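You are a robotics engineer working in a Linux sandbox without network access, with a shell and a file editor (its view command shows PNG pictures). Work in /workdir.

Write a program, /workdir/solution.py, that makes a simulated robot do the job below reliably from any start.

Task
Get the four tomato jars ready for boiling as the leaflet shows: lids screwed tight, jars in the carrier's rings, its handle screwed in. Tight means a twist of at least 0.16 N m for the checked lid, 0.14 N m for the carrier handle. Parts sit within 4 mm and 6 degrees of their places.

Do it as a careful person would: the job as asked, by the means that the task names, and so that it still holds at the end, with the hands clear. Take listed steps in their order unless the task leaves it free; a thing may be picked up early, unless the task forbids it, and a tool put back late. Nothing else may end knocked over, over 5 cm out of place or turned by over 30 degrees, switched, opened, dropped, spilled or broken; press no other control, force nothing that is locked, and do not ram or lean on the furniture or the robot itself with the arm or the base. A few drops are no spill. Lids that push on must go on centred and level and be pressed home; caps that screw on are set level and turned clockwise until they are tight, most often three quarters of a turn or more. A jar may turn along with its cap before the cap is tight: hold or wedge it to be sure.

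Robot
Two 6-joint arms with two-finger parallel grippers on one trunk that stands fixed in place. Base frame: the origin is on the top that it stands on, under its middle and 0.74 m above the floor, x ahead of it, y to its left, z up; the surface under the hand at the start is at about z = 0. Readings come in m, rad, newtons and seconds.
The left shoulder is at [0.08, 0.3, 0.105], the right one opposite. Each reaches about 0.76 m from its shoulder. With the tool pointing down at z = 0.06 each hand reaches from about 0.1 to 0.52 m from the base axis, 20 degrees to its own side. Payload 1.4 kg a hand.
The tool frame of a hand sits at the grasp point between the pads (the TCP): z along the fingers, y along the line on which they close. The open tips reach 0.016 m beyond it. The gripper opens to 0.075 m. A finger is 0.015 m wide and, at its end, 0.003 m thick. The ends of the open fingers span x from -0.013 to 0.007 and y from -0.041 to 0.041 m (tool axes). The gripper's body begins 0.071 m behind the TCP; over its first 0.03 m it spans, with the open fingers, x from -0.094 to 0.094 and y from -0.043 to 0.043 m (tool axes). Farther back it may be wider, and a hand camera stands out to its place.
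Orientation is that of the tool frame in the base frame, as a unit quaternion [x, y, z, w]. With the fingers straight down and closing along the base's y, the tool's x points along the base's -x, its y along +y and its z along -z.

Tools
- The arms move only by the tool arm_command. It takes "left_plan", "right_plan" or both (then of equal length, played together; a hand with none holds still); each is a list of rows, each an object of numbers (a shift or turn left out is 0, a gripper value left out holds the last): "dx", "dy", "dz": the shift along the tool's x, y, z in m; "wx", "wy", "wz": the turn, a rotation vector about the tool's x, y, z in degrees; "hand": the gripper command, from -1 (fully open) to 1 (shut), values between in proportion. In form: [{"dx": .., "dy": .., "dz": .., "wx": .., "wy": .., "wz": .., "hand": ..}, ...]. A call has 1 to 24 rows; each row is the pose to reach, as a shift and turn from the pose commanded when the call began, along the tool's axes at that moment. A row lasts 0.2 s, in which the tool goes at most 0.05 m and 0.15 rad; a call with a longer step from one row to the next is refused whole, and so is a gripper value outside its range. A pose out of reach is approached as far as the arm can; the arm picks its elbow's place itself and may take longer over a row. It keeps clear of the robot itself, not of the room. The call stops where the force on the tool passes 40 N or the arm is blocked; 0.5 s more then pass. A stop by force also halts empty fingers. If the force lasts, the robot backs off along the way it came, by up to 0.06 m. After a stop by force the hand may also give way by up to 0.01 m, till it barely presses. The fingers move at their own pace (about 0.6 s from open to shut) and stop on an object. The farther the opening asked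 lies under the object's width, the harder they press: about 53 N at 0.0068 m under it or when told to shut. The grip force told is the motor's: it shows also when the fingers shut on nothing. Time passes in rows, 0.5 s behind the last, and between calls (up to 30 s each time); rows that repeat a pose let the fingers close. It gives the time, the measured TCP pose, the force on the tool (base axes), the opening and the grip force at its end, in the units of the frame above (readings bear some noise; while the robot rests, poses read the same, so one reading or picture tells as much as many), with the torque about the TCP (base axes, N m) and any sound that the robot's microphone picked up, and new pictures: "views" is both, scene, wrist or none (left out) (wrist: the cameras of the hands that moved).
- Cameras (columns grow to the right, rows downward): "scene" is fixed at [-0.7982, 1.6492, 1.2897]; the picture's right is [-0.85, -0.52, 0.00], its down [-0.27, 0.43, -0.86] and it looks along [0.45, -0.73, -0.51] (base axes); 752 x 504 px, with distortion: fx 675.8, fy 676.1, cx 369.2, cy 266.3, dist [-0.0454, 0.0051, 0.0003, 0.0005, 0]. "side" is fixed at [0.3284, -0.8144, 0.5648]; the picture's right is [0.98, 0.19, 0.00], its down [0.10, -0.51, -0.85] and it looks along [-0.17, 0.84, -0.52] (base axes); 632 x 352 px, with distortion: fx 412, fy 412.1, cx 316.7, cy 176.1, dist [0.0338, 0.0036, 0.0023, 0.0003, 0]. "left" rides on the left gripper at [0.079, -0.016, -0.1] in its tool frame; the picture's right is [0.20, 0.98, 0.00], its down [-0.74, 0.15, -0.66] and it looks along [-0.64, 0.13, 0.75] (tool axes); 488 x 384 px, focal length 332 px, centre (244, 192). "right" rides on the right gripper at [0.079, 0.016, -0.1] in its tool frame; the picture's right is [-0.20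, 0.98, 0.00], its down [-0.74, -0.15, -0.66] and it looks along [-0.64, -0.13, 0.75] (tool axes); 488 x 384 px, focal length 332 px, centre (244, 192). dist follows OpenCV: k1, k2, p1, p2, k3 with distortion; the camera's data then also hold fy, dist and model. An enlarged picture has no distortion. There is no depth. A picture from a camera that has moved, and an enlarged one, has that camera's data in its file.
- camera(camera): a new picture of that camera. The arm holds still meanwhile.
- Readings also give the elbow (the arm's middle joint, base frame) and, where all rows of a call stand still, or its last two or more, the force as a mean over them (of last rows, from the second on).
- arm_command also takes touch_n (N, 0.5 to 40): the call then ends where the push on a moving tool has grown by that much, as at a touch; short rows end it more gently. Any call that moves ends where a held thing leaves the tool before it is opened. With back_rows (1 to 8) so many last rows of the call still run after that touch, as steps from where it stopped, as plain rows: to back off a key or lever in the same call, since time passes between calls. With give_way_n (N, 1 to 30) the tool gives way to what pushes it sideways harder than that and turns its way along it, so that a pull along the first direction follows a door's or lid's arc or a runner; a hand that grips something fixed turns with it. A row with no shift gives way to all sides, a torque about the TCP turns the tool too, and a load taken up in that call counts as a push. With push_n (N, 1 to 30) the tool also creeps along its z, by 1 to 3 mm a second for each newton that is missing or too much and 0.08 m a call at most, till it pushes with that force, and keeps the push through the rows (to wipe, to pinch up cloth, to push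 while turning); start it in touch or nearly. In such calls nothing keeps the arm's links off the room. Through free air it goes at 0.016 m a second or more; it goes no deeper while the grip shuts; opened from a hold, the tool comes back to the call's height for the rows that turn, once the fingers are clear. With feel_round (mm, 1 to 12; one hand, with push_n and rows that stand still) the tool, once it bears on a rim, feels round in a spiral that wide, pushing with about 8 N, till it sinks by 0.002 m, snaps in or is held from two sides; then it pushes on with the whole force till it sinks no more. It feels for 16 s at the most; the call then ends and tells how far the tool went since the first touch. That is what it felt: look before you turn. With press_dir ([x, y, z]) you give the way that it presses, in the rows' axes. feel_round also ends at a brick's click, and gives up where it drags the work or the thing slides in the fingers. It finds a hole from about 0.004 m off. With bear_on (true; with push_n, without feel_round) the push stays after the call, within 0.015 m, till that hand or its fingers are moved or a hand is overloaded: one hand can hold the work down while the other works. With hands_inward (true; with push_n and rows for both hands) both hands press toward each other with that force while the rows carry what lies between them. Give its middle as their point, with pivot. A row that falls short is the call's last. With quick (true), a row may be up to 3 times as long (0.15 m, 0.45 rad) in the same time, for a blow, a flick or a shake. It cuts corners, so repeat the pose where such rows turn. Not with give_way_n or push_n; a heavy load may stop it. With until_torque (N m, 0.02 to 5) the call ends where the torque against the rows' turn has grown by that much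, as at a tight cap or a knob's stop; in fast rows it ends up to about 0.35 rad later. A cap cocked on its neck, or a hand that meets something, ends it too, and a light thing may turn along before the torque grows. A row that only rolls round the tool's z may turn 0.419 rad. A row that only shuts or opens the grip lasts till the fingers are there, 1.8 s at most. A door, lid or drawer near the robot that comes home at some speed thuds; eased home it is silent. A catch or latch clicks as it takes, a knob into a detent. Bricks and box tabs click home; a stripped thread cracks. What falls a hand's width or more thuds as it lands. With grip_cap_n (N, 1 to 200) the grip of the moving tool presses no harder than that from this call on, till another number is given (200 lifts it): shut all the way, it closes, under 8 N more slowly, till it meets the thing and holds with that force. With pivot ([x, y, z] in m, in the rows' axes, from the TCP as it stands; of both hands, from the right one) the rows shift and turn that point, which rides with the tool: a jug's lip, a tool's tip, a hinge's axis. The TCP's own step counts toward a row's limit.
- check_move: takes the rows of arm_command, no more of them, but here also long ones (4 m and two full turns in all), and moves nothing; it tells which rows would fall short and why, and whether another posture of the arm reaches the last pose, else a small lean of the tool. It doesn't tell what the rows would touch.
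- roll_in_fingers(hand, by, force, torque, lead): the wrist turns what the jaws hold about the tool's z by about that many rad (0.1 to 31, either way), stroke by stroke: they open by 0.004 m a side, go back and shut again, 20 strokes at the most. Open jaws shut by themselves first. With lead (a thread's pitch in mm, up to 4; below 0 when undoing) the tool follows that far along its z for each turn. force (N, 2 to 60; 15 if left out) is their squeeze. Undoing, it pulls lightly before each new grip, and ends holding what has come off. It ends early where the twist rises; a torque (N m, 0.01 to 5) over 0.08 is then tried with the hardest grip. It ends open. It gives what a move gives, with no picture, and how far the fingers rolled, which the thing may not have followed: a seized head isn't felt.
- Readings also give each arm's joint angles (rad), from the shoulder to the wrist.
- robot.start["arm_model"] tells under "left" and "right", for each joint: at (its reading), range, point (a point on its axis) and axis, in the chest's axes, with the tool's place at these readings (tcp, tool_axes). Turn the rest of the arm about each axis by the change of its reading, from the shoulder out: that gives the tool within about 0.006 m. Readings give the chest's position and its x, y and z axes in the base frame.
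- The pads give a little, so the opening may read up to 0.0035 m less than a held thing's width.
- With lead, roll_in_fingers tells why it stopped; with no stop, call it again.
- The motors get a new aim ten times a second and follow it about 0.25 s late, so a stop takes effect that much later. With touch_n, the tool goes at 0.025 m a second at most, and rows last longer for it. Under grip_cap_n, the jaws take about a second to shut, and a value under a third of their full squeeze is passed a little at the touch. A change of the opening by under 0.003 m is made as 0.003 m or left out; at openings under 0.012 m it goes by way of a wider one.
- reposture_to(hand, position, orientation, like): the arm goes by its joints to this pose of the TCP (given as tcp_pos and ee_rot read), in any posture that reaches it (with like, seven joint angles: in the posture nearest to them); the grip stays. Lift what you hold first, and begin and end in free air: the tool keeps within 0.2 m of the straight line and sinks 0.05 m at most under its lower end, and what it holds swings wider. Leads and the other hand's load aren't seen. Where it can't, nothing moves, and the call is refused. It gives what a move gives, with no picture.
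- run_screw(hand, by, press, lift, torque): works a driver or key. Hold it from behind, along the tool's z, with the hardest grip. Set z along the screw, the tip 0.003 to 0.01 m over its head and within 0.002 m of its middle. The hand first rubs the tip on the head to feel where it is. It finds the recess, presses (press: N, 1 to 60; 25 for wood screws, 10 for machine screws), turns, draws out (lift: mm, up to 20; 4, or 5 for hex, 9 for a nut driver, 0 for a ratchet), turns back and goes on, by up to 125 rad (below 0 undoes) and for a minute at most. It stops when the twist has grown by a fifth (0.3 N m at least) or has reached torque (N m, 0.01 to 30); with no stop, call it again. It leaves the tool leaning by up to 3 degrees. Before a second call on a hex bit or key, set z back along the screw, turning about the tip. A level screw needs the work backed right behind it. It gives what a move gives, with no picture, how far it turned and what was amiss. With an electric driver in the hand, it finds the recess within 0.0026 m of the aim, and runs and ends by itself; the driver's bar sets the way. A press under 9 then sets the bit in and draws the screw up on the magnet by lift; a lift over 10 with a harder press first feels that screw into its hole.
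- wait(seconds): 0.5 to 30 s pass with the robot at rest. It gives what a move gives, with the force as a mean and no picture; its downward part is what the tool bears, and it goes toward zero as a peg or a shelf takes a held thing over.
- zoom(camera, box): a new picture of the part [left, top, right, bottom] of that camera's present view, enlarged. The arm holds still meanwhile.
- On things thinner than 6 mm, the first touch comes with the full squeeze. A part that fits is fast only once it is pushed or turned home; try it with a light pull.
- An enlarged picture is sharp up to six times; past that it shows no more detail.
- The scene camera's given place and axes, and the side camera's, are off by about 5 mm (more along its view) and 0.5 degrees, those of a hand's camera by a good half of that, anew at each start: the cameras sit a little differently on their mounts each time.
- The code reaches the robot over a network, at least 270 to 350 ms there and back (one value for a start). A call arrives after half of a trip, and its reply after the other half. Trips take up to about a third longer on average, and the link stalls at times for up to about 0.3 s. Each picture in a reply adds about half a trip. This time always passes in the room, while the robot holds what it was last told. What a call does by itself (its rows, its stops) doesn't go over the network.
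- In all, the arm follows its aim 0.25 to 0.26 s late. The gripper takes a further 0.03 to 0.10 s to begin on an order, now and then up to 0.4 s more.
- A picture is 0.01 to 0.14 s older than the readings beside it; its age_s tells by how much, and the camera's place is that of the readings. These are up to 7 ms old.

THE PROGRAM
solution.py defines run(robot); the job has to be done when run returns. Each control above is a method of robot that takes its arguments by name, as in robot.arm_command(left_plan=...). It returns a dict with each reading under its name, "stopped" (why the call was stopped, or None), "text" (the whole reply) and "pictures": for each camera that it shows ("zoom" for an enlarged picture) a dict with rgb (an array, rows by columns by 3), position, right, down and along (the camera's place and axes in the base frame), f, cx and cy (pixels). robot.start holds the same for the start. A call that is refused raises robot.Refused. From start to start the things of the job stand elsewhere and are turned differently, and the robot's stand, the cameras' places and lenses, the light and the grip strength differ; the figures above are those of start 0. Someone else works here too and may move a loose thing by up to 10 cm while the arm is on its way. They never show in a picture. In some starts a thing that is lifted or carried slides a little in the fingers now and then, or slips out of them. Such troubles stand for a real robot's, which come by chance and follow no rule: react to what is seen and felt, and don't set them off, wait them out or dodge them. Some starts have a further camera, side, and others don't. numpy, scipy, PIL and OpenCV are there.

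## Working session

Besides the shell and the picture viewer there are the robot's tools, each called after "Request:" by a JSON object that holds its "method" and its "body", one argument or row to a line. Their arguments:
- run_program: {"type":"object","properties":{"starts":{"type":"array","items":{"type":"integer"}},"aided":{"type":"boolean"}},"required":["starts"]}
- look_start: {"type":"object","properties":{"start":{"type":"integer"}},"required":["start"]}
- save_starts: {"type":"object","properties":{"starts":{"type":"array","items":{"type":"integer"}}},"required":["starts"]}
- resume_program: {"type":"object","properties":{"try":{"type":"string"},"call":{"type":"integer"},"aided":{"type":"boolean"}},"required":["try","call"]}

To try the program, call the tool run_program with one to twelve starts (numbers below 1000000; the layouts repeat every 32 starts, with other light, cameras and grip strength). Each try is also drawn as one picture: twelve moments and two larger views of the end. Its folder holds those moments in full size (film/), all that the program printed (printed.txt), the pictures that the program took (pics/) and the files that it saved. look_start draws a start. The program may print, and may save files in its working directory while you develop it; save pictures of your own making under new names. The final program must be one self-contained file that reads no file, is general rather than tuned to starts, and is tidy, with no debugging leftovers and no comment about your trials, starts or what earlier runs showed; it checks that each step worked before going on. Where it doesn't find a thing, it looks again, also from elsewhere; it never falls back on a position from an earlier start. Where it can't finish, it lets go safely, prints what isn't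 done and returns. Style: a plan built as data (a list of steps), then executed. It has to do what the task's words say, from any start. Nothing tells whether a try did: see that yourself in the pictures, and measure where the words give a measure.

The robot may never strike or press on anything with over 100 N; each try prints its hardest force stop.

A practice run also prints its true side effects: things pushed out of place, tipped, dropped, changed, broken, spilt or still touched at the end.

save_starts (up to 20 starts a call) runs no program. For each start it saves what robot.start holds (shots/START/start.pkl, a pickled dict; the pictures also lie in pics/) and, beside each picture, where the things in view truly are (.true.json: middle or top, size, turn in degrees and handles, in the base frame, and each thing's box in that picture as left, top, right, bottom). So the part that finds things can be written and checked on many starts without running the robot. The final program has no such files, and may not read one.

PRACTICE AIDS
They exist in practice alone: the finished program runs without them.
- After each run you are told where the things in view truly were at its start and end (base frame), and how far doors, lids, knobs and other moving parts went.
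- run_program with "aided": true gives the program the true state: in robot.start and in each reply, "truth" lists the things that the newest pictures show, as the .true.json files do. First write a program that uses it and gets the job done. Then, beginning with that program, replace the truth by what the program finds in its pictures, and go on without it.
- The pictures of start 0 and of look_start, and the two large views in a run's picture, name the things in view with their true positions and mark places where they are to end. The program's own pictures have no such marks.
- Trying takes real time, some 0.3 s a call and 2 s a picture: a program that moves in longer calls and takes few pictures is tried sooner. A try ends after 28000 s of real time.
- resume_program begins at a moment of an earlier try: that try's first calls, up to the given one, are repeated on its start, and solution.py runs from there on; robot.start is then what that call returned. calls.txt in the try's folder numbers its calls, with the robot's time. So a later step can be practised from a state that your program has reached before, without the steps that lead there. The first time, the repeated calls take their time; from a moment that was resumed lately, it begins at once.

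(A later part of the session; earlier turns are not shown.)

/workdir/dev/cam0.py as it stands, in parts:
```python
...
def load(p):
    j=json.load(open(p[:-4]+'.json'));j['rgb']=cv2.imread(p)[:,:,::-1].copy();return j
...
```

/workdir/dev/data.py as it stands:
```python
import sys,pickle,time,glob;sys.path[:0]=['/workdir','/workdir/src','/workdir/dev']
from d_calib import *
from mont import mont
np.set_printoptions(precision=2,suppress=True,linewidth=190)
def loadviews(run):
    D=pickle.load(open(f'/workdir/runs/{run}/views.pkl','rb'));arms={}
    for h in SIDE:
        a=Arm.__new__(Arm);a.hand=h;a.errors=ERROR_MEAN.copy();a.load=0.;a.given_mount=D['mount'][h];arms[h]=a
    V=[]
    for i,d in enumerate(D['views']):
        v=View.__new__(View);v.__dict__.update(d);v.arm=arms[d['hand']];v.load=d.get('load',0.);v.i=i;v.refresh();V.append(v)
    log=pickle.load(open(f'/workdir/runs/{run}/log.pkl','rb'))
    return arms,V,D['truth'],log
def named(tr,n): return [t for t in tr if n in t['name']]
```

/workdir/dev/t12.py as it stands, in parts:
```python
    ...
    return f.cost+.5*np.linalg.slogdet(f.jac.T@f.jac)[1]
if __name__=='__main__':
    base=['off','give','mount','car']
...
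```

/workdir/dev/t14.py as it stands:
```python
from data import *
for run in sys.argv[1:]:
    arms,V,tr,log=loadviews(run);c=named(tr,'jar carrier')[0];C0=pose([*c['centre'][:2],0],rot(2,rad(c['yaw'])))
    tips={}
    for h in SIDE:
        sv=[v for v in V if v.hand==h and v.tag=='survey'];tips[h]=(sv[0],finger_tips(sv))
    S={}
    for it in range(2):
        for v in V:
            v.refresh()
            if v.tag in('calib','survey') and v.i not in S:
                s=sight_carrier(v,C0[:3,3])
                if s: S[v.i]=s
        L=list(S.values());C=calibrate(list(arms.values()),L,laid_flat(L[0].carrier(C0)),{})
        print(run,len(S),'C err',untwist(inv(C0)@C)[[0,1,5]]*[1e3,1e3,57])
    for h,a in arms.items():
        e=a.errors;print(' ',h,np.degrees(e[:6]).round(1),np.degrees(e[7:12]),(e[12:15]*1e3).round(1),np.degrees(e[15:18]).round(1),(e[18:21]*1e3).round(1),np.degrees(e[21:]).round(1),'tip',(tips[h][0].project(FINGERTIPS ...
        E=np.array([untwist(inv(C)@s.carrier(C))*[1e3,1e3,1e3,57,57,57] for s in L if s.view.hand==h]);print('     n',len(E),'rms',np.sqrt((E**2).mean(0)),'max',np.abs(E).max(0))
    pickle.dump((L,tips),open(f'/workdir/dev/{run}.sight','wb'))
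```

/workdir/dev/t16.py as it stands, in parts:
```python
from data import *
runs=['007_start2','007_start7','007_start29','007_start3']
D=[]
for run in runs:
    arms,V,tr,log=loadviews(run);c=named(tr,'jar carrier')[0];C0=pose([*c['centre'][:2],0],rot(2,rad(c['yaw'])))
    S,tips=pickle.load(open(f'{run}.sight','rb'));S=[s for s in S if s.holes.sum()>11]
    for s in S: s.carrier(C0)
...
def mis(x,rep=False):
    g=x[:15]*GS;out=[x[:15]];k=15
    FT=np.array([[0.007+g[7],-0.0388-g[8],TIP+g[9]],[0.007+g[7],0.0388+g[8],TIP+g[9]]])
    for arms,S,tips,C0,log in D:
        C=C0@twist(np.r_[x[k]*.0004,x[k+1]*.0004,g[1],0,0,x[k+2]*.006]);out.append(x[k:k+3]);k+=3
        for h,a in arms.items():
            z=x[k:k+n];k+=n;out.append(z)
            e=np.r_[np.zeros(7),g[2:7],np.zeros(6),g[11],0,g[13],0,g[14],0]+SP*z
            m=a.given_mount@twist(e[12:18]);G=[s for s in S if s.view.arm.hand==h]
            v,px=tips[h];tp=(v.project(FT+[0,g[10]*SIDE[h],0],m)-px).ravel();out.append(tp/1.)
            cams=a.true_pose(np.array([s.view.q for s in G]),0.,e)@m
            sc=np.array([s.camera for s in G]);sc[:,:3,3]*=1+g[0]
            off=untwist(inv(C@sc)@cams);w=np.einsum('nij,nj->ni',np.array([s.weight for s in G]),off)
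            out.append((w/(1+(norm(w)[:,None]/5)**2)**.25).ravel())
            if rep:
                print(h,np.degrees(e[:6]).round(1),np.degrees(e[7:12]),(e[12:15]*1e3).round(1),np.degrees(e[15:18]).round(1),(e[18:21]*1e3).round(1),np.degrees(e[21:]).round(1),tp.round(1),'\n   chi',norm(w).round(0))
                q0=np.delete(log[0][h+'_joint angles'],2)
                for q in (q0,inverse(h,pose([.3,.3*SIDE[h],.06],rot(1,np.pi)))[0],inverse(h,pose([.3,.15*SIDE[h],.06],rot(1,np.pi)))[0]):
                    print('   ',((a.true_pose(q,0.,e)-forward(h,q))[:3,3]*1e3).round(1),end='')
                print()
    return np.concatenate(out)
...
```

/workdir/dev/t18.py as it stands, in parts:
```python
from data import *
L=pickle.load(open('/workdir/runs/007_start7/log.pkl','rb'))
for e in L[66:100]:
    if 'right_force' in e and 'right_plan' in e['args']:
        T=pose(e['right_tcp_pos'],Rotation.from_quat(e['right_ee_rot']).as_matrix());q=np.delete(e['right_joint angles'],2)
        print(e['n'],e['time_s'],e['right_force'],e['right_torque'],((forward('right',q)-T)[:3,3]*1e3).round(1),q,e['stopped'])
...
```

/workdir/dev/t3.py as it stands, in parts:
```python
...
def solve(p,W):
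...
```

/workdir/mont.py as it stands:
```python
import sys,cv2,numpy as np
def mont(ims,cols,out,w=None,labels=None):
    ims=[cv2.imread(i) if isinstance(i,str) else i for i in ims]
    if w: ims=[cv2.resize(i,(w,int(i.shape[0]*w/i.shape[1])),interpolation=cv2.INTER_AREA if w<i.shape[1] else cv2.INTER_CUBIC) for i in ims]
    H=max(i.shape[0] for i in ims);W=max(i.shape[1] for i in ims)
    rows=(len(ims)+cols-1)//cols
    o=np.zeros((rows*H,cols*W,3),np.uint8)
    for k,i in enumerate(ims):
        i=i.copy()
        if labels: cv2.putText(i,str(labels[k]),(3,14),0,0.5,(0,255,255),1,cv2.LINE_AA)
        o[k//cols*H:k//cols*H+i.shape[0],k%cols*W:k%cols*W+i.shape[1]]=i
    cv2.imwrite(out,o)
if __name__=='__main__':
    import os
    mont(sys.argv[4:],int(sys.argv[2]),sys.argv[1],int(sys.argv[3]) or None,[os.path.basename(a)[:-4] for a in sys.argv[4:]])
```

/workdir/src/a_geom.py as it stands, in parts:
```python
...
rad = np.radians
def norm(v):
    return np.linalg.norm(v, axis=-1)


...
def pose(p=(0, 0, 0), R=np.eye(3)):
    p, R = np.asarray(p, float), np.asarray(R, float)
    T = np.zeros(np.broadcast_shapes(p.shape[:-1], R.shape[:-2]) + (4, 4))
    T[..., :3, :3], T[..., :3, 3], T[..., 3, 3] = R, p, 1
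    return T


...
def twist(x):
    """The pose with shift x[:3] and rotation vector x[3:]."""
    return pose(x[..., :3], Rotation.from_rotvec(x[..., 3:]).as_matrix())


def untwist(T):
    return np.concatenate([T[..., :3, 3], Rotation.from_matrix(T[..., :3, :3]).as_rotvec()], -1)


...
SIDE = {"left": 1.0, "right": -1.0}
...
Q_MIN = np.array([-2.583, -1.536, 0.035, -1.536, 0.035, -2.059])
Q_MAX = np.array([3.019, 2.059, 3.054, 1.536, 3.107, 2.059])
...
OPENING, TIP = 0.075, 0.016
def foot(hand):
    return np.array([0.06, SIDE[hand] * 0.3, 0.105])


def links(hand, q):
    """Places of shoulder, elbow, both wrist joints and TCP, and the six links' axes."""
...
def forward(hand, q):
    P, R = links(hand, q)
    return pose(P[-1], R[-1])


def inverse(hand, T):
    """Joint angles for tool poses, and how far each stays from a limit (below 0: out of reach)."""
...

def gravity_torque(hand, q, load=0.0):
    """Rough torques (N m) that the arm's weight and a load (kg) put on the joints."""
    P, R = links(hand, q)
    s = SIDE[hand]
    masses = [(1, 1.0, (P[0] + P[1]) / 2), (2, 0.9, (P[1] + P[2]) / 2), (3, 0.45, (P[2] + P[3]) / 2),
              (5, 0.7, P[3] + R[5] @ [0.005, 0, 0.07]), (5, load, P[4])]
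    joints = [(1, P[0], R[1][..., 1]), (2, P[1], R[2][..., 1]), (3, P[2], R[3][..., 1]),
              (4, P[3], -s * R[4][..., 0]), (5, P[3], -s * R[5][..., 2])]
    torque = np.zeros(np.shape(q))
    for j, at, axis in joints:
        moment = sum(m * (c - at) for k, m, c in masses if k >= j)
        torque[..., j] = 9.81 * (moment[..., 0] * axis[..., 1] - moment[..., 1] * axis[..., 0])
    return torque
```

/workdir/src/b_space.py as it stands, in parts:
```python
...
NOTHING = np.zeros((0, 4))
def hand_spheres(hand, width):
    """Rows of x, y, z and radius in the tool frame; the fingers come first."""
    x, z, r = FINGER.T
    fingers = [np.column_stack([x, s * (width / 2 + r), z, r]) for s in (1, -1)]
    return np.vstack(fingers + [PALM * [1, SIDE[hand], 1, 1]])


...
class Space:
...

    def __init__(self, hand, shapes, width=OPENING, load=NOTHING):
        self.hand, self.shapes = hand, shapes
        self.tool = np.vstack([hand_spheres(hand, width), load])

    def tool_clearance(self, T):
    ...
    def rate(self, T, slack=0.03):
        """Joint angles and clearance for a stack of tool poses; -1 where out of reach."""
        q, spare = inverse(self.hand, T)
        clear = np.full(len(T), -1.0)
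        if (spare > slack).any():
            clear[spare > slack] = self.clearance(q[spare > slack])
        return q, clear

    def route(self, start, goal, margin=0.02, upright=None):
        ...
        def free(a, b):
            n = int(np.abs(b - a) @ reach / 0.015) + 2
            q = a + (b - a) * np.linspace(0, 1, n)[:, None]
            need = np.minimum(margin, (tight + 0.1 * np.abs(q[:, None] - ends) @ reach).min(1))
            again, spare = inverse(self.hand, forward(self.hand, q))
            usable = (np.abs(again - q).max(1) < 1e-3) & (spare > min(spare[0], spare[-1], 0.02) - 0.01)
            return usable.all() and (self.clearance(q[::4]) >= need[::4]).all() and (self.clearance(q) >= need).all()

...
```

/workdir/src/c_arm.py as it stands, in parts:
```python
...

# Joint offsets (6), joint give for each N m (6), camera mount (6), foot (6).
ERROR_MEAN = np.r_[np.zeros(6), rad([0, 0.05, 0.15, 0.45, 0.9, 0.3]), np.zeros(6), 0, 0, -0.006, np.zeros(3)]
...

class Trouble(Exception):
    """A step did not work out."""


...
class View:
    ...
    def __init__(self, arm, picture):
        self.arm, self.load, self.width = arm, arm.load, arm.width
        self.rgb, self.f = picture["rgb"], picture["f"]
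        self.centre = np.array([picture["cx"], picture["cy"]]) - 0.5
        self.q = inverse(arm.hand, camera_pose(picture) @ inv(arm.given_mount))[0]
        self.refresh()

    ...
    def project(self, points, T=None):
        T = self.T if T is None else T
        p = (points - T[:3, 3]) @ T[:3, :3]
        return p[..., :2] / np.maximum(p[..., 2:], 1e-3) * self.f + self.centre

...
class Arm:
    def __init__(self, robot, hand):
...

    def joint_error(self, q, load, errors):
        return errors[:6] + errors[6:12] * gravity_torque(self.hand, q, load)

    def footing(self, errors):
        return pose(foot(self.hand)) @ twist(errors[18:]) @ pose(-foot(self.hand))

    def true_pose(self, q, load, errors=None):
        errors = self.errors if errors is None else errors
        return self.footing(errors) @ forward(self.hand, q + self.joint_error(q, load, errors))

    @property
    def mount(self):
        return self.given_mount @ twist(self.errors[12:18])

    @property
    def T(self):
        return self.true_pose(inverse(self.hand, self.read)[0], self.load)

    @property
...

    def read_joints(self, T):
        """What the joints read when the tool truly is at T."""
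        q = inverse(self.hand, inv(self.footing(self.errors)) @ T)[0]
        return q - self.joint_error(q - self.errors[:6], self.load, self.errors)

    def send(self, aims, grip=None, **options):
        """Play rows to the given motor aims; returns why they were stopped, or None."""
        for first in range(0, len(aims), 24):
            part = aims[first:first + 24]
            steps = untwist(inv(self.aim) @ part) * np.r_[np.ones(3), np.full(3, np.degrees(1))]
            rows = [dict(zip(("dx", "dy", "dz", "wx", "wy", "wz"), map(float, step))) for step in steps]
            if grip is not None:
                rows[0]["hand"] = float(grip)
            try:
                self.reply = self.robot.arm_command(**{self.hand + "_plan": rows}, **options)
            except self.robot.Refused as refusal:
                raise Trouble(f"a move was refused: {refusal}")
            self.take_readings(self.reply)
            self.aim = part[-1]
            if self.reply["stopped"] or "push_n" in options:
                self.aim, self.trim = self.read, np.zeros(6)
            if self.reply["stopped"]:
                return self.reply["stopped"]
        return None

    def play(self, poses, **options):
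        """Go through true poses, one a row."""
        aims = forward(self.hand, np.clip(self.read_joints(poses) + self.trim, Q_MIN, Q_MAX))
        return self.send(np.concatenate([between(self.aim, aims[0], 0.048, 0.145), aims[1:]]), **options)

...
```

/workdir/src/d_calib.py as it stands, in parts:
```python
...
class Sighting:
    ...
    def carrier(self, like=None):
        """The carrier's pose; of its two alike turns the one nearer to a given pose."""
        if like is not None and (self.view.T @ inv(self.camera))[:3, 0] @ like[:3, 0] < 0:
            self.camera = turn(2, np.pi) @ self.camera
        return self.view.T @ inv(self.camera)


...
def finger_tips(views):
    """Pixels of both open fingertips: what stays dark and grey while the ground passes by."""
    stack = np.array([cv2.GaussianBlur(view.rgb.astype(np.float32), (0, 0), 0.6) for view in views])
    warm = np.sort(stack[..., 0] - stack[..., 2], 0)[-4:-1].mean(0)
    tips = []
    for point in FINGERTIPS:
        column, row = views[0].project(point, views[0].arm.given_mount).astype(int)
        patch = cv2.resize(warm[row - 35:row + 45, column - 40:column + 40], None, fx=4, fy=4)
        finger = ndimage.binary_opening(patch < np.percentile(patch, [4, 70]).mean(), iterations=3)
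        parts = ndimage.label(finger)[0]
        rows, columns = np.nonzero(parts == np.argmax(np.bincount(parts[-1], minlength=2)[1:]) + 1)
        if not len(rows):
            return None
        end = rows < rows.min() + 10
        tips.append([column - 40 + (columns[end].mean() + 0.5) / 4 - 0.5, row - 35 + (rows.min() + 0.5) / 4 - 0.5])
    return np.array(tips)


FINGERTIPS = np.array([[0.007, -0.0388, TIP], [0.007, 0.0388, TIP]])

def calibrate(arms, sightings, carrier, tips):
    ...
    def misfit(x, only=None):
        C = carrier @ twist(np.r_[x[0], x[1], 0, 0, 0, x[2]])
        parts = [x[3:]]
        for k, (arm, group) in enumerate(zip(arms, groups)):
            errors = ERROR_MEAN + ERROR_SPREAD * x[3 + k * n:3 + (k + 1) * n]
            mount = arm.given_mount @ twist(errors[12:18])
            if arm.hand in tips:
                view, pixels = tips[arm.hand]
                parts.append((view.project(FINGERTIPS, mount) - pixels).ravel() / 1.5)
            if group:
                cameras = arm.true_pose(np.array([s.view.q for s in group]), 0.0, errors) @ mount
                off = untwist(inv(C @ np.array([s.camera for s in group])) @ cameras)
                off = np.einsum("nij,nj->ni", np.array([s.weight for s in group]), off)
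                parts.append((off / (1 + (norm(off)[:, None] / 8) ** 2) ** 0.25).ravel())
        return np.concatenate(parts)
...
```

View /workdir/v/a.png

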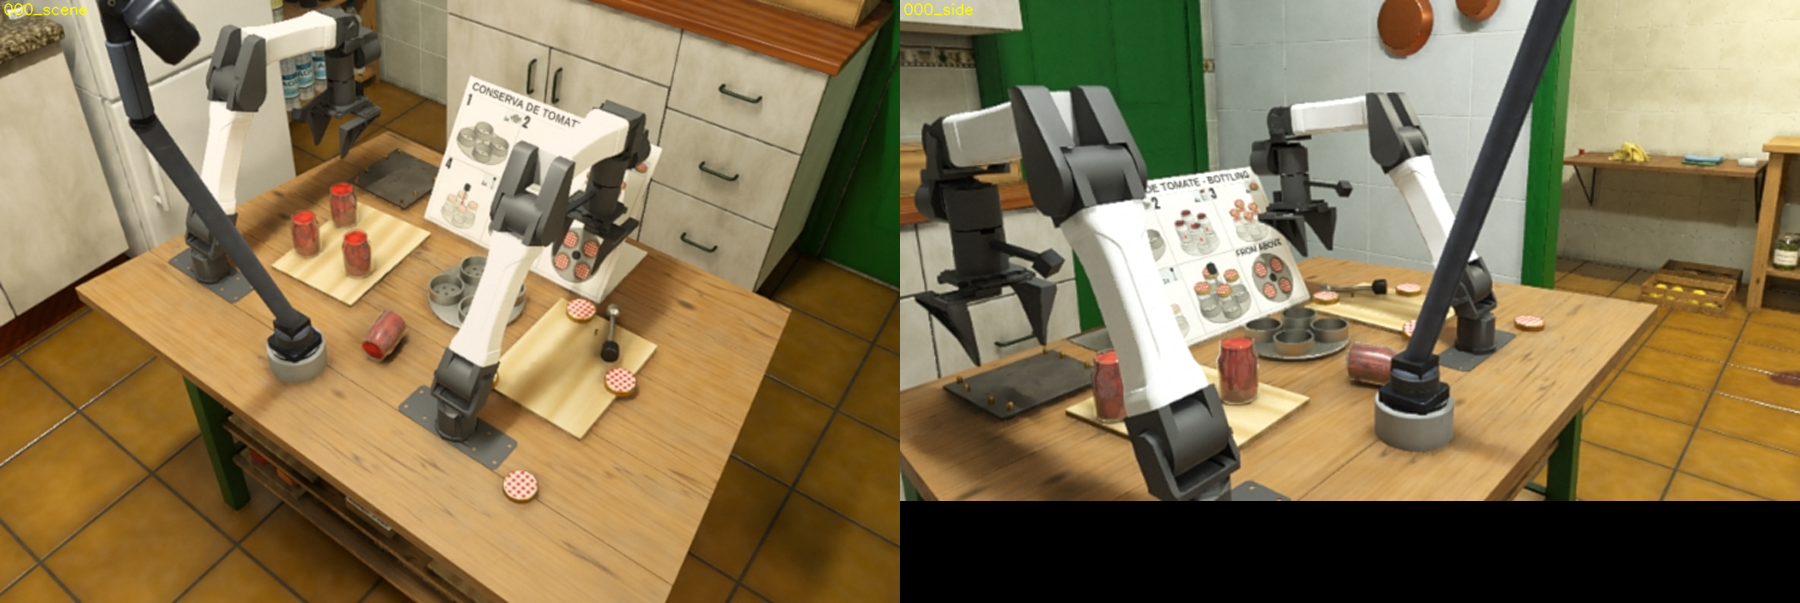

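```bash
cd /workdir/dev; cat > t19.py <<'E'
from data import *
runs=['007_start2','007_start7','007_start29','007_start3']
D=[]
def jac(h,q):
    P,R=links(h,q);s=SIDE[h]
    ax=[-s*R[0][...,2],R[1][...,1],R[2][...,1],R[3][...,1],-s*R[4][...,0],-s*R[5][...,2]];at=[foot(h),P[0],P[1],P[2],P[3],P[3]]
    return np.stack([np.concatenate([np.cross(a,P[4]-p),a],-1) for a,p in zip(ax,at)],-1)
for run in runs:
    arms,V,tr,log=loadviews(run);c=named(tr,'jar carrier')[0];C0=pose([*c['centre'][:2],0],rot(2,rad(c['yaw'])))
    S,tips=pickle.load(open(f'{run}.sight','rb'));S=[s for s in S if s.holes.sum()>11]
    for s in S: s.carrier(C0)
    for h,a in arms.items():
        G=[s for s in S if s.view.arm.hand==h];q=np.array([s.view.q for s in G]);sc=np.array([s.camera for s in G]);W=np.array([s.weight for s in G])
        D.append((run,h,a,q,sc,W,C0,gravity_torque(h,q),jac(h,q),np.delete(log[0][h+'_joint angles'],2)))
P=dict(off=rad([.7,.7,.7,5,2,2.5]),give=rad(np.array([0,.05,.1,.2,.5,.5])),mount=np.r_[.003,.003,.004,.005,.005,.005],car=np.r_[.0004,.0004,.0005,.005],c=np.r_[.02,.01,.01])
G0=rad(np.array([0,.07,.13,.44,1,.5]))
def fit(d,model,show=False):
    run,h,a,q,sc,W,C0,tau,J,q0=d;names=list(P);sp=np.concatenate([P[n] for n in names]);cut=np.cumsum([len(P[n]) for n in names])[:-1]
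    def off(x):
        p=dict(zip(names,np.split(x*sp,cut)));T=model(h,q,J,p['off'],(p['give']+G0)*tau,p['c'])
        return untwist(inv(C0@pose(p['car'][:3],rot(2,p['car'][3]))@sc)@T@a.given_mount@twist(p['mount']))
    f=least_squares(lambda x:np.r_[np.einsum('nij,nj->ni',W,off(x)).ravel(),x],np.zeros(len(sp)),method='lm')
    if show:
        p=dict(zip(names,np.split(f.x*sp,cut)));print(run[4:],h,'%.0f'%f.cost,np.degrees(p['off']).round(1),np.degrees(p['give']+G0),(p['mount'][:3]*1e3).round(1),(p['c']*1e3).round(1),'home',((forward(h,q0+p['off'])-forward(h,q0))[:3,3]*1e3).round(1))
    return f.cost
def shift(h,q,J,o,g,c): return pose(c)@forward(h,q+o+g)
def exact(h,q,J,o,g,c): return forward(h,inverse(h,pose(c)@forward(h,q))[0]+o+g)
def dls(lam,w,lim=9,mode=0):
    def m(h,q,J,o,g,c):
        Jw=J*np.r_[1,1,1,w,w,w][:,None];dq=(np.swapaxes(Jw,1,2)@np.linalg.solve(Jw@np.swapaxes(Jw,1,2)+lam**2*np.eye(6),np.r_[c,0,0,0][None,:,None]))[...,0]
        if mode==0: dq=np.clip(dq,-lim,lim)
        if mode==1: dq=dq*np.minimum(1,lim/np.abs(dq+1e-12).max(1))[:,None]
        if mode==2: dq=dq*np.minimum(1,lim/norm(dq+1e-12))[:,None]
        if mode==3: return forward(h,q+np.clip(o+g+dq,-lim,lim))
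        return forward(h,q+o+g+dq)
    return m
if __name__=='__main__':
    def ev(n,m): r=np.array([fit(d,m) for d in D]);print(n,r.round(0),r.sum().round(0))
    ev('shift',shift);ev('exact',exact)
    for lam in (.001,.02,.05,.08,.12):
        for w in (.3,1): ev(('dls',lam,w),dls(lam,w))
    for mode in range(4):
        for lim in (.1,.15,.2): ev(('lim',mode,lim),dls(.01,1,lim,mode))
E
python3 t19.py
```

```text
shift [  44.   20.   44. 2150.  136.   72.  115.   29.] 2610.0
exact [  34.   20.   45. 1616.  133.   72.  138.   29.] 2086.0
('dls', 0.001, 0.3) [  28.   20.   45. 1757.  123.   72.  136.   29.] 2209.0
('dls', 0.001, 1) [  28.   20.   45. 1757.  123.   72.  136.   29.] 2209.0
('dls', 0.02, 0.3) [  30.   20.   45. 1614.  124.   72.  138.   29.] 2072.0
('dls', 0.02, 1) [  28.   20.   44. 1609.  127.   72.  139.   29.] 2069.0
('dls', 0.05, 0.3) [  46.   21.   47. 1149.  140.   74.  173.   31.] 1680.0
('dls', 0.05, 1) [  46.   20.   45. 1078.  150.   74.  175.   28.] 1615.0
('dls', 0.08, 0.3) [  54.   23.   51. 1169.  163.   78.  221.   34.] 1793.0
('dls', 0.08, 1) [ 53.  20.  48. 874. 178.  77. 223.  30.] 1502.0
('dls', 0.12, 0.3) [  58.   25.   55. 1493.  183.   82.  262.   38.] 2197.0
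('dls', 0.12, 1) [ 57.  20.  53. 985. 202.  79. 259.  32.] 1687.0
('lim', 0, 0.1) [  30.   20.   45. 1400.  126.   72.  159.   29.] 1881.0
('lim', 0, 0.15) [  28.   20.   45. 1538.  124.   72.  136.   29.] 1992.0
('lim', 0, 0.2) [  28.   20.   45. 1741.  124.   72.  136.   29.] 2195.0
('lim', 1, 0.1) [ 30.  20.  45. 632. 125.  72. 147.  29.] 1100.0
('lim', 1, 0.15) [ 28.  20.  45. 404. 124.  72. 136.  29.] 858.0
('lim', 1, 0.2) [ 28.  20.  45. 572. 124.  72. 136.  29.] 1026.0
('lim', 2, 0.1) [ 36.  20.  45. 992. 146.  72. 182.  29.] 1521.0
('lim', 2, 0.15) [ 30.  20.  45. 541. 126.  72. 148.  29.] 1011.0
('lim', 2, 0.2) [ 28.  20.  45. 410. 124.  72. 137.  29.] 864.0
('lim', 3, 0.1) [  32.   20.   45. 1820.  134.   72.  159.   29.] 2311.0
('lim', 3, 0.15) [  28.   20.   45. 1697.  126.   72.  138.   29.] 2155.0
('lim', 3, 0.2) [  28.   20.   45. 1678.  124.   72.  136.   29.] 2132.0
```

```bash
cd /workdir/dev; cat > t20.py <<'E'
from t19 import *
import t19
def fit2(d,ex,lim=.15,show=False,jo=False,lam=.01):
    run,h,a,q,sc,W,C0,tau,J,q0=d
    PP=dict(P,**{k:EX[k] for k in ex});names=list(PP);sp=np.concatenate([PP[n] for n in names]);cut=np.cumsum([len(PP[n]) for n in names])[:-1]
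    p0=forward(h,q)[:,:3,3]-[.4,.3*SIDE[h],.13]
    def parts(x):
        p={k:np.zeros(len(v)) for k,v in EX.items()};p.update(zip(names,np.split(x*sp,cut)));return p
    def off(x):
        p=parts(x);e=p['off']+(p['give']+G0)*tau+p['gain']*(q-q0)+p['lash']*np.tanh(tau/.05)+p['ecc'][:6]*np.sin(q)+p['ecc'][6:]*np.cos(q)
        JJ=jac(h,q+e) if jo else J
        c=p['c']+p0@p['aff'].reshape(3,3).T;c[:,0]+=p['xz'][0]*p0[:,2]
        dq=(np.swapaxes(JJ,1,2)@np.linalg.solve(JJ@np.swapaxes(JJ,1,2)+lam**2*np.eye(6),np.c_[c,np.zeros((len(q),3))][...,None]))[...,0]
        dq=dq*np.minimum(1,lim/np.abs(dq+1e-12).max(1))[:,None]
        T=pose(foot(h))@twist(np.r_[0,0,0,p['frot']])@pose(-foot(h))@forward(h,q+e+dq)@twist(p['hand'])
        return untwist(inv(C0@pose(p['car'][:3],rot(2,p['car'][3]))@sc)@T@a.given_mount@twist(p['mount']))
    f=least_squares(lambda x:np.r_[np.einsum('nij,nj->ni',W,off(x)).ravel(),x],np.zeros(len(sp)),method='lm')
    if show:
        p=parts(f.x);print(run[4:],h,'%.0f'%f.cost,np.degrees(p['off']).round(1),np.degrees(p['give']+G0),(p['mount'][:3]*1e3).round(1),(p['c']*1e3).round(1),*[(k,(p[k]*100).round(1)) for k in ex])
        print('    chi',norm(np.einsum('nij,nj->ni',W,off(f.x))).round(0))
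    return f.cost+.5*np.linalg.slogdet(f.jac.T@f.jac)[1]
EX=dict(aff=np.full(9,.015),xz=np.r_[.02],frot=rad([.4,.8,.4]),gain=np.full(6,.015),lash=np.r_[0,.005,.005,.01,.01,.01],ecc=np.full(12,.01),hand=np.r_[.004,.004,.004,.03,.03,.03])
if __name__=='__main__':
    def ev(ex,**k): r=np.array([fit2(d,ex,**k) for d in D]);print(ex,k,r.round(0),r.sum().round(0))
    ev([]);ev([],jo=True)
    for k in EX: ev([k]);ev([k],jo=True)
E
python3 t20.py
```

```text
[] {} [ 75.  66.  90. 454. 170. 118. 184.  75.] 1232.0
[] {'jo': True} [ 79.  66.  90. 732. 172. 118. 164.  74.] 1494.0
['aff'] {} [ 84.  73.  91. 417. 137. 113. 149.  76.] 1140.0
['aff'] {'jo': True} [ 87.  73.  90. 575. 140. 113. 137.  76.] 1291.0
['xz'] {} [ 77.  67.  90. 456. 169. 119. 179.  76.] 1232.0
['xz'] {'jo': True} [ 81.  67.  89. 709. 172. 119. 154.  76.] 1467.0
['frot'] {} [ 77.  66.  67. 441.  73.  69.  82.  64.] 938.0
['frot'] {'jo': True} [ 80.  66.  67. 675.  78.  69.  89.  64.] 1187.0
['gain'] {} [ 86.  78.  98. 440. 155. 125. 174.  83.] 1239.0
['gain'] {'jo': True} [ 90.  78.  98. 710. 163. 125. 159.  83.] 1506.0
['lash'] {} [ 76.  70.  92. 421. 153. 117. 180.  77.] 1186.0
['lash'] {'jo': True} [ 79.  70.  92. 693. 152. 117. 162.  77.] 1442.0
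['ecc'] {} [ 86.  79.  99. 429. 154. 116. 172.  84.] 1219.0
['ecc'] {'jo': True} [ 91.  79.  99. 688. 161. 116. 157.  84.] 1474.0
['hand'] {} [ 79.  70.  94. 459. 174. 122. 189.  78.] 1265.0
['hand'] {'jo': True} [ 83.  70.  94. 736. 175. 122. 168.  78.] 1527.0
```

```bash
cd /workdir/dev; cat > t21.py <<'E'
from t19 import *
def fit2(d,ex,lim=.15,show=False,jo=False,lam=.01,wr=1,mode=1,w=1):
    run,h,a,q,sc,W,C0,tau,J,q0=d
    PP=dict(P,**{k:EX[k] for k in ex});names=list(PP);sp=np.concatenate([PP[n] for n in names]);cut=np.cumsum([len(PP[n]) for n in names])[:-1]
    p0=forward(h,q)[:,:3,3]-[.4,.3*SIDE[h],.13]
    def parts(x):
        p={k:np.zeros(len(v)) for k,v in EX.items()};p.update(zip(names,np.split(x*sp,cut)));return p
    def off(x):
        p=parts(x);e=p['off']+(p['give']+G0)*tau+p['lash']*np.tanh(tau/.05)
        JJ=(jac(h,q+e) if jo else J)*np.r_[1,1,1,w,w,w][:,None]
        c=np.c_[p['c']+np.cross(p['om'],p0),np.tile(p['om']*wr+p['cr'],(len(q),1))*w]
        dq=(np.swapaxes(JJ,1,2)@np.linalg.solve(JJ@np.swapaxes(JJ,1,2)+lam**2*np.eye(6),c[...,None]))[...,0]
        dq=dq*np.minimum(1,lim/(np.abs(dq+1e-12).max(1) if mode==1 else norm(dq+1e-12)))[:,None]
        T=pose(foot(h))@twist(np.r_[0,0,0,p['frot']])@pose(-foot(h))@forward(h,q+e+dq)
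        return untwist(inv(C0@pose(p['car'][:3],rot(2,p['car'][3]))@sc)@T@a.given_mount@twist(p['mount']))
    f=least_squares(lambda x:np.r_[np.einsum('nij,nj->ni',W,off(x)).ravel(),x],np.zeros(len(sp)),method='lm')
    if show:
        p=parts(f.x);print(run[4:],h,'%.0f'%f.cost,np.degrees(p['off']).round(1),np.degrees(p['give']+G0),(p['mount'][:3]*1e3).round(1),(p['c']*1e3).round(1),*[(k,np.degrees(p[k]).round(1)) for k in ex])
        print('    chi',norm(np.einsum('nij,nj->ni',W,off(f.x))).round(0))
    return f.cost+.5*np.linalg.slogdet(f.jac.T@f.jac)[1]
EX=dict(om=rad([1,1.5,1]),cr=rad([1,1.5,1]),frot=rad([.4,.8,.4]),lash=np.r_[0,.005,.005,.01,.01,.01])
def ev(ex,**k): r=np.array([fit2(d,ex,**k) for d in D]);print(ex,k,r.round(0),r.sum().round(0))
if __name__=='__main__':
    ev(['om']);ev(['om'],wr=0);ev(['cr']);ev(['cr','om'])
    for lam in (.01,.03,.05):
        for lim in (.12,.15,.18): ev(['cr'],lam=lam,lim=lim)
    for d in D: fit2(d,['cr'],show=True)
E
python3 t21.py
```

```text
['om'] {} [ 78.  68.  68. 430.  73.  70.  79.  65.] 930.0
['om'] {'wr': 0} [ 81.  70.  92. 424. 139. 111. 160.  74.] 1151.0
['cr'] {} [ 80.  70.  68. 436. 104.  73. 103.  68.] 1003.0
['cr', 'om'] {} [ 83.  72.  70. 414.  79.  73.  83.  69.] 943.0
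['cr'] {'lam': 0.01, 'lim': 0.12} [ 81.  70.  68. 507. 104.  73. 116.  68.] 1087.0
['cr'] {'lam': 0.01, 'lim': 0.15} [ 80.  70.  68. 436. 104.  73. 103.  68.] 1003.0
['cr'] {'lam': 0.01, 'lim': 0.18} [ 80.  70.  68. 494. 104.  73.  99.  68.] 1057.0
['cr'] {'lam': 0.03, 'lim': 0.12} [ 85.  70.  68. 533. 101.  73. 112.  67.] 1110.0
['cr'] {'lam': 0.03, 'lim': 0.15} [ 85.  70.  68. 435. 101.  73. 101.  67.] 1000.0
['cr'] {'lam': 0.03, 'lim': 0.18} [ 85.  70.  68. 566. 101.  73. 100.  67.] 1130.0
['cr'] {'lam': 0.05, 'lim': 0.12} [ 95.  70.  69. 659. 103.  75. 124.  67.] 1261.0
['cr'] {'lam': 0.05, 'lim': 0.15} [ 95.  70.  69. 537. 103.  75. 122.  67.] 1137.0
['cr'] {'lam': 0.05, 'lim': 0.18} [ 95.  70.  69. 643. 103.  75. 122.  67.] 1243.0
start2 left 26 [ 0.3 -0.6 -0.2 -2.4  1.8 -4. ] [0.   0.06 0.13 0.48 0.85 0.64] [-1.1 -3.  -2.6] [-9.1 -6.3 -3. ] ('cr', array([-0.1, -0.2,  0.1]))
    chi [2. 2. 3. 2. 1. 2. 1. 1. 3. 1. 1. 2.]
start2 right 18 [ 0.3 -0.7 -0.7  1.1  1.9  2.7] [0.   0.05 0.13 0.49 0.93 0.56] [ 0.4  2.9 -3.3] [ 1.4  0.8 -6.8] ('cr', array([ 0.3,  0.1, -0.1]))
    chi [1. 1. 1. 1. 2. 2. 2. 2. 2. 1.]
start7 left 17 [-0.2  0.1 -0.2  2.1  0.1 -2.9] [0.   0.04 0.05 0.35 0.67 0.55] [-0.7 -0.6  3.2] [ 5.6 -4.5 -6. ] ('cr', array([-0. , -1.1, -0.2]))
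    chi [2. 2. 1. 1. 2. 1. 2. 1. 1. 2.]
start7 right 379 [-0.4 -0.2  0.9  9.1 -2.1 -1.6] [0.   0.08 0.07 0.92 0.84 0.58] [-1.5 -0.   0.2] [41.6 -4.5 -5.3] ('cr', array([-0.4, -0.4, -0.4]))
    chi [ 5.  8.  4.  3.  3.  2.  3. 21.  6.  4.  6.  5.  6.]
start29 left 52 [-0.3  0.1 -0.9  2.8  1.9 -3.5] [0.   0.1  0.18 0.65 1.17 0.45] [-2.1  0.4 -0.7] [ 8.6 -7.1 -5.8] ('cr', array([ 0. , -1.3, -0.6]))
    chi [3. 3. 3. 3. 3. 3. 2. 2. 3. 3. 2. 3.]
start29 right 21 [-0.4 -0.  -0.3  1.2 -0.6  1. ] [0.   0.06 0.11 0.53 1.01 0.61] [ 4.6 -1.6  1.9] [ 3.6 -0.1 -5. ] ('cr', array([ 0.1, -1.2,  0.3]))
    chi [1. 3. 1. 2. 1. 3. 1. 2. 1. 1.]
start3 left 47 [-0.7  0.3 -0.8  4.4 -0.9 -1. ] [0.   0.04 0.16 0.46 0.9  0.33] [-2.  -2.6  1.2] [15.6 -2.1 -7.1] ('cr', array([ 0.3, -1.4, -0.4]))
    chi [3. 3. 3. 3. 1. 3. 1. 1. 2. 2. 4. 3. 2.]
start3 right 16 [-0.1 -0.3 -0.4  2.  -0.1  2.5] [0.   0.06 0.06 0.35 0.89 0.6 ] [-2.   1.9  0.7] [ 5.6  0.1 -8.3] ('cr', array([-0.2, -0.6, -0. ]))
    chi [1. 2. 1. 3. 1. 2. 2. 1. 1. 1.]
```

```bash
cd /workdir/dev; cat > t22.py <<'E'
from t21 import *
import t21
d=D[3];keep=np.arange(len(d[3]))!=7
D[3]=tuple(x[keep] if i in(3,4,5,7,8) else x for i,x in enumerate(d))
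for mode,lims in ((1,(.13,.14,.15,.16,.17)),(2,(.18,.2,.22,.25))):
  for lim in lims: print(mode,lim,[round(fit2(D[3],['om'],lim=lim,mode=mode,lam=lam,w=w,jo=jo)) for lam,w,jo in ((.01,1,0),(.03,1,0),(.03,.3,0),(.01,1,1))])
for d in D: fit2(d,['om'],show=True)
E
python3 t22.py
```

```text
1 0.13 [156, 183, 183, 382]
1 0.14 [132, 158, 158, 365]
1 0.15 [122, 146, 146, 360]
1 0.16 [127, 148, 149, 368]
1 0.17 [140, 226, 226, 389]
2 0.18 [218, 240, 243, 386]
2 0.2 [190, 209, 210, 363]
2 0.22 [228, 204, 204, 363]
2 0.25 [213, 240, 243, 450]
start2 left 25 [ 0.2 -0.5 -0.2 -2.5  1.8 -3.9] [0.   0.07 0.15 0.5  1.   0.67] [-1.  -3.2 -2.4] [-9.  -6.6 -1.7] ('om', array([-0.2, -0.3, -0.1]))
    chi [2. 2. 3. 2. 1. 2. 1. 2. 2. 1. 1. 2.]
start2 right 17 [ 0.1 -0.6 -0.6  0.9  1.8  2.7] [0.   0.05 0.14 0.51 0.94 0.58] [ 0.3  2.7 -3.1] [ 1.1  1.6 -7.2] ('om', array([0.3, 0. , 0.1]))
    chi [2. 1. 1. 1. 2. 2. 2. 2. 2. 1.]
start7 left 17 [ 0.1  0.4 -0.3  1.7  0.3 -2.9] [0.   0.04 0.09 0.32 0.81 0.58] [-0.7 -1.4  3.8] [ 6.3 -2.7 -2.2] ('om', array([-0.2, -1. ,  0. ]))
    chi [2. 1. 2. 2. 2. 1. 2. 2. 1. 2.]
start7 right 65 [-1.  -0.2  0.6  9.5 -2.3 -1.6] [0.   0.09 0.07 0.92 1.17 0.87] [-1.7 -0.   0.2] [42.4 -1.  -3.5] ('om', array([-0.4, -0.8,  0.7]))
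    chi [1. 2. 2. 2. 2. 3. 4. 1. 3. 4. 4. 4.]
start29 left 23 [ 0.3  0.4 -0.5  2.4  2.  -3.5] [0.   0.09 0.16 0.52 1.32 0.57] [-2.4  0.5  0. ] [10.9 -6.   0.9] ('om', array([-0.1, -1.5, -0.2]))
    chi [1. 1. 3. 2. 2. 2. 1. 1. 1. 2. 2. 2.]
start29 right 19 [-0.1  0.2 -0.3  0.9 -0.5  1. ] [0.   0.05 0.13 0.47 1.11 0.59] [ 4.6 -2.   2.4] [ 4.9 -2.1 -0.5] ('om', array([ 0.1, -1.1, -0.1]))
    chi [1. 2. 1. 2. 1. 3. 2. 2. 1. 2.]
start3 left 25 [ 0.   0.5 -0.4  3.7 -0.7 -1.1] [0.   0.06 0.2  0.41 0.93 0.52] [-2.4 -2.9  1.6] [17.1  0.8  0.1] ('om', array([ 0.1, -1.5,  0.1]))
    chi [2. 2. 3. 2. 2. 1. 2. 1. 1. 2. 2. 2. 2.]
start3 right 15 [-0.1 -0.3 -0.4  1.8  0.1  2.5] [0.   0.05 0.08 0.36 0.89 0.61] [-2.1  1.7  1. ] [ 5.3 -0.7 -5. ] ('om', array([-0.2, -0.5, -0.1]))
    chi [1. 2. 2. 2. 1. 2. 1. 1. 1. 1.]
```

```bash
cd /workdir; python3 - <<'E'
s=open('src/c_arm.py').read()
a=s.index('# Joint offsets');b=s.index('class Trouble')
s=s[:a]+'''# Joint offsets (6), joint give for each N m (6), camera mount (6), shift and turn of the work space (6).
ERROR_MEAN = np.r_[np.zeros(6), rad([0, 0.06, 0.13, 0.45, 1.0, 0.8]), np.zeros(12)]
ERROR_SPREAD = np.r_[rad([0.5, 0.5, 0.5, 4, 2, 2.5]), rad([1e-3, 0.04, 0.07, 0.2, 0.3, 0.3]),
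                     0.003, 0.003, 0.003, rad([0.3, 0.3, 0.3]), 0.02, 0.007, 0.004, rad([0.4, 1.0, 0.4])]
HOME = np.array([0, 0.433, 1.27, 1.44, 1.566, 0])


'''+s[b:]
a=s.index('    def joint_error');b=s.index('    @property')
s=s[:a]+'''    def joint_error(self, q, load, errors):
        J, tcp = jacobian(self.hand, q)
        drift = np.concatenate([errors[18:21] + np.cross(errors[21:], tcp - [0.4, 0.3 * SIDE[self.hand], 0.13]),
                                np.broadcast_to(errors[21:], tcp.shape)], -1)
        Jt = np.swapaxes(J, -1, -2)
        dq = (Jt @ np.linalg.solve(J @ Jt + 1e-5 * np.eye(6), drift[..., None]))[..., 0]
        dq = dq * 0.15 / np.maximum(np.abs(dq).max(-1, keepdims=True), 0.15)
        return errors[:6] + errors[6:12] * gravity_torque(self.hand, q, load) + dq

    def true_pose(self, q, load, errors=None):
        return forward(self.hand, q + self.joint_error(q, load, self.errors if errors is None else errors))

'''+s[b:]
a=s.index('    def read_joints');b=s.index('    def send')
s=s[:a]+'''    def read_joints(self, q, rounds=5):
        """What the joints read when they truly are at q."""
        read = q
        for _ in range(rounds):
            read = q - self.joint_error(read, self.load, self.errors)
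        return read

'''+s[b:]
s=s.replace("self.read_joints(poses) + self.trim","self.read_joints(inverse(self.hand, poses)[0]) + self.trim")
open('src/c_arm.py','w').write(s)
s=open('src/a_geom.py').read()
a=s.index('def gravity_torque')
s=s[:a]+'''def jacobian(hand, q):
    """How the tool shifts and turns with each joint, and the TCP."""
    P, R = links(hand, q)
    s = SIDE[hand]
    axes = np.stack([-s * R[0][..., 2], R[1][..., 1], R[2][..., 1], R[3][..., 1], -s * R[4][..., 0], -s * R[5][..., 2]], -2)
    levers = P[4][..., None, :] - np.stack([P[0] - 0.02 * R[0][..., 0], P[0], P[1], P[2], P[3], P[3]], -2)
    return np.swapaxes(np.concatenate([np.cross(axes, levers), axes], -1), -1, -2), P[4]


'''+s[a:]
open('src/a_geom.py','w').write(s)
s=open('src/b_space.py').read()
s=s.replace('''    def __init__(self, hand, shapes, width=OPENING, load=NOTHING):
        self.hand, self.shapes = hand, shapes
        self.tool = np.vstack([hand_spheres(hand, width), load])
''','''    def __init__(self, arm, shapes, width=OPENING, load=NOTHING):
        self.arm, self.hand, self.shapes = arm, arm.hand, shapes
        self.tool = np.vstack([hand_spheres(arm.hand, width), load])
''')
s=s.replace("q, spare = inverse(self.hand, T)\n","q, spare = self.arm.reach(T)\n").replace("again, spare = inverse(self.hand, forward(self.hand, q))","again, spare = self.arm.reach(forward(self.hand, q))")
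open('src/b_space.py','w').write(s)
s=open('src/c_arm.py').read()
s=s.replace('''    def send(self''','''    def reach(self, T):
        """True joint angles for tool poses, and how far they and their readings stay from a limit."""
        q, slack = inverse(self.hand, T)
        near = slack > 0
        if near.any():
            read = self.read_joints(q[near], 2)
            slack[near] = np.minimum(slack[near], np.minimum(read - Q_MIN, Q_MAX - read).min(-1))
        return q, slack

    def send(self''')
open('src/c_arm.py','w').write(s)
s=open('src/d_calib.py').read()
s=s.replace("FINGERTIPS = np.array([[0.007, -0.0388, TIP], [0.007, 0.0388, TIP]])","def fingertips(hand):\n    return np.array([[0.006, y - 0.0005 * SIDE[hand], 0.0152] for y in (-0.0394, 0.0394)])")
s=s.replace("for point in FINGERTIPS:","for point in fingertips(views[0].arm.hand):").replace("view.project(FINGERTIPS, mount) - pixels).ravel() / 1.5","view.project(fingertips(arm.hand), mount) - pixels).ravel() / 0.8")
s=s.replace("""            if arm.hand in tips:""","""            home = (arm.true_pose(HOME, 0.0, errors) - forward(arm.hand, HOME))[:3, 3]
            parts.append((home + 0.0045 * Z) / 0.002)
            if arm.hand in tips:""")
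open('src/d_calib.py','w').write(s)
E
cd dev; sed -i 's/FINGERTIPS/fingertips(h)/; s/laid_flat(L\[0\].carrier(C0)),{})/laid_flat(L[0].carrier(C0)),tips)/; s/if s: S\[v.i\]=s/if s and s.holes.sum()>12: S[v.i]=s/' t14.py; time python3 t14.py 007_start2 007_start7 007_start29 007_start3
```

```text
007_start2 21 C err [-0.68 -2.21  0.88]
007_start2 22 C err [ 0.24 -3.6   1.22]
  left [ 1.  -0.9  0.8 -2.6  1.6 -4.5] [0.12 0.04 0.45 0.63 0.81] [2.2 3.2 9.7] [ 0.5  0.8 -3.1] [-8.3 -3.7 13.3] [ 0.7 -1.1 -0.6] tip [  9.5  19.   -3.  -10.4]
     n 12 rms [6.14 5.15 2.97 0.7  1.07 0.34] max [11.24 10.77  5.94  1.57  2.    0.91]
  right [ 0.8 -0.6 -0.5  0.8  1.8  2.5] [0.05 0.12 0.51 0.92 0.83] [ 0.7  2.8 -3.4] [-0.  -0.3 -0.1] [ 4.4 -1.5 -7.3] [0.3 0.  0.6] tip [-0.6 -0.2  0.6  0.2]
     n 10 rms [0.5  0.55 0.38 0.15 0.11 0.09] max [0.77 0.95 0.9  0.29 0.24 0.17]
007_start7 16 C err [-1.17 -0.04  0.32]
007_start7 22 C err [ 0.05 -0.67  0.25]
  left [ 0.   0.4 -0.4  1.8  0.2 -2.9] [0.05 0.09 0.43 0.9  0.83] [-0.7 -1.6  3.9] [-0.2 -0.  -0. ] [ 6.  -2.2 -2.3] [-0.2 -1.1  0. ] tip [ 0.2  0.  -0.2 -0.5]
     n 9 rms [0.53 0.41 0.35 0.08 0.14 0.08] max [1.05 0.68 0.78 0.13 0.3  0.13]
  right [-0.8 -0.1  0.8  9.1 -2.2 -1.4] [0.07 0.09 0.95 0.9  0.89] [-2.   0.1  0.3] [-0.1 -0.1 -0.1] [41.9 -1.7 -4.1] [-0.5 -0.7  0.6] tip [-0.7  0.1  0.   0.7]
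     n 13 rms [3.13 4.52 1.06 0.38 0.3  0.58] max [10.48 15.8   2.04  1.11  0.64  2.03]
007_start29 21 C err [0.83 0.29 0.03]
007_start29 21 C err [0.83 0.29 0.03]
  left [ 0.3  0.3 -0.2  2.3  2.  -3.4] [0.09 0.14 0.5  1.05 0.83] [-2.3  1.1 -0.6] [ 0.1 -0.2 -0. ] [10.9 -6.5  0.6] [-0.1 -1.4 -0.1] tip [-0.3 -0.1  0.1  0.4]
     n 11 rms [0.47 0.31 0.56 0.18 0.19 0.12] max [0.78 0.61 1.04 0.3  0.33 0.25]
  right [-0.1  0.2 -0.2  0.9 -0.5  1. ] [0.05 0.13 0.47 1.08 0.83] [ 4.7 -2.   2.2] [0.1 0.2 0.1] [ 5.5 -2.6 -0.7] [ 0.1 -1.1 -0. ] tip [-0.5 -0.4  0.3 -0.2]
     n 10 rms [0.61 0.69 0.39 0.1  0.12 0.08] max [1.   1.14 0.58 0.24 0.16 0.15]
007_start3 21 C err [-0.65  0.19 -0.01]
007_start3 23 C err [-0.72  0.17 -0.02]
  left [-0.1  0.6 -0.2  3.6 -0.7 -1.1] [0.06 0.18 0.44 0.93 0.81] [-2.3 -3.   1.5] [-0.1 -0.1  0. ] [17.   1.   0.3] [ 0.1 -1.5  0.1] tip [-0.2 -0.3  0.5 -0.1]
     n 13 rms [0.5  0.36 0.84 0.17 0.14 0.09] max [0.92 0.73 1.87 0.4  0.34 0.16]
  right [-0.1 -0.2 -0.4  1.8  0.1  2.4] [0.06 0.08 0.36 0.92 0.84] [-1.7  1.8  0.9] [ 0.3 -0.1  0.1] [ 5.8  0.1 -4.8] [-0.1 -0.5 -0. ] tip [0.5 0.5 0.3 0. ]
     n 10 rms [0.41 0.55 0.38 0.08 0.06 0.11] max [0.8  0.74 0.65 0.18 0.13 0.19]
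real	0m17.547s
user	0m17.432s
sys	0m0.268s
```

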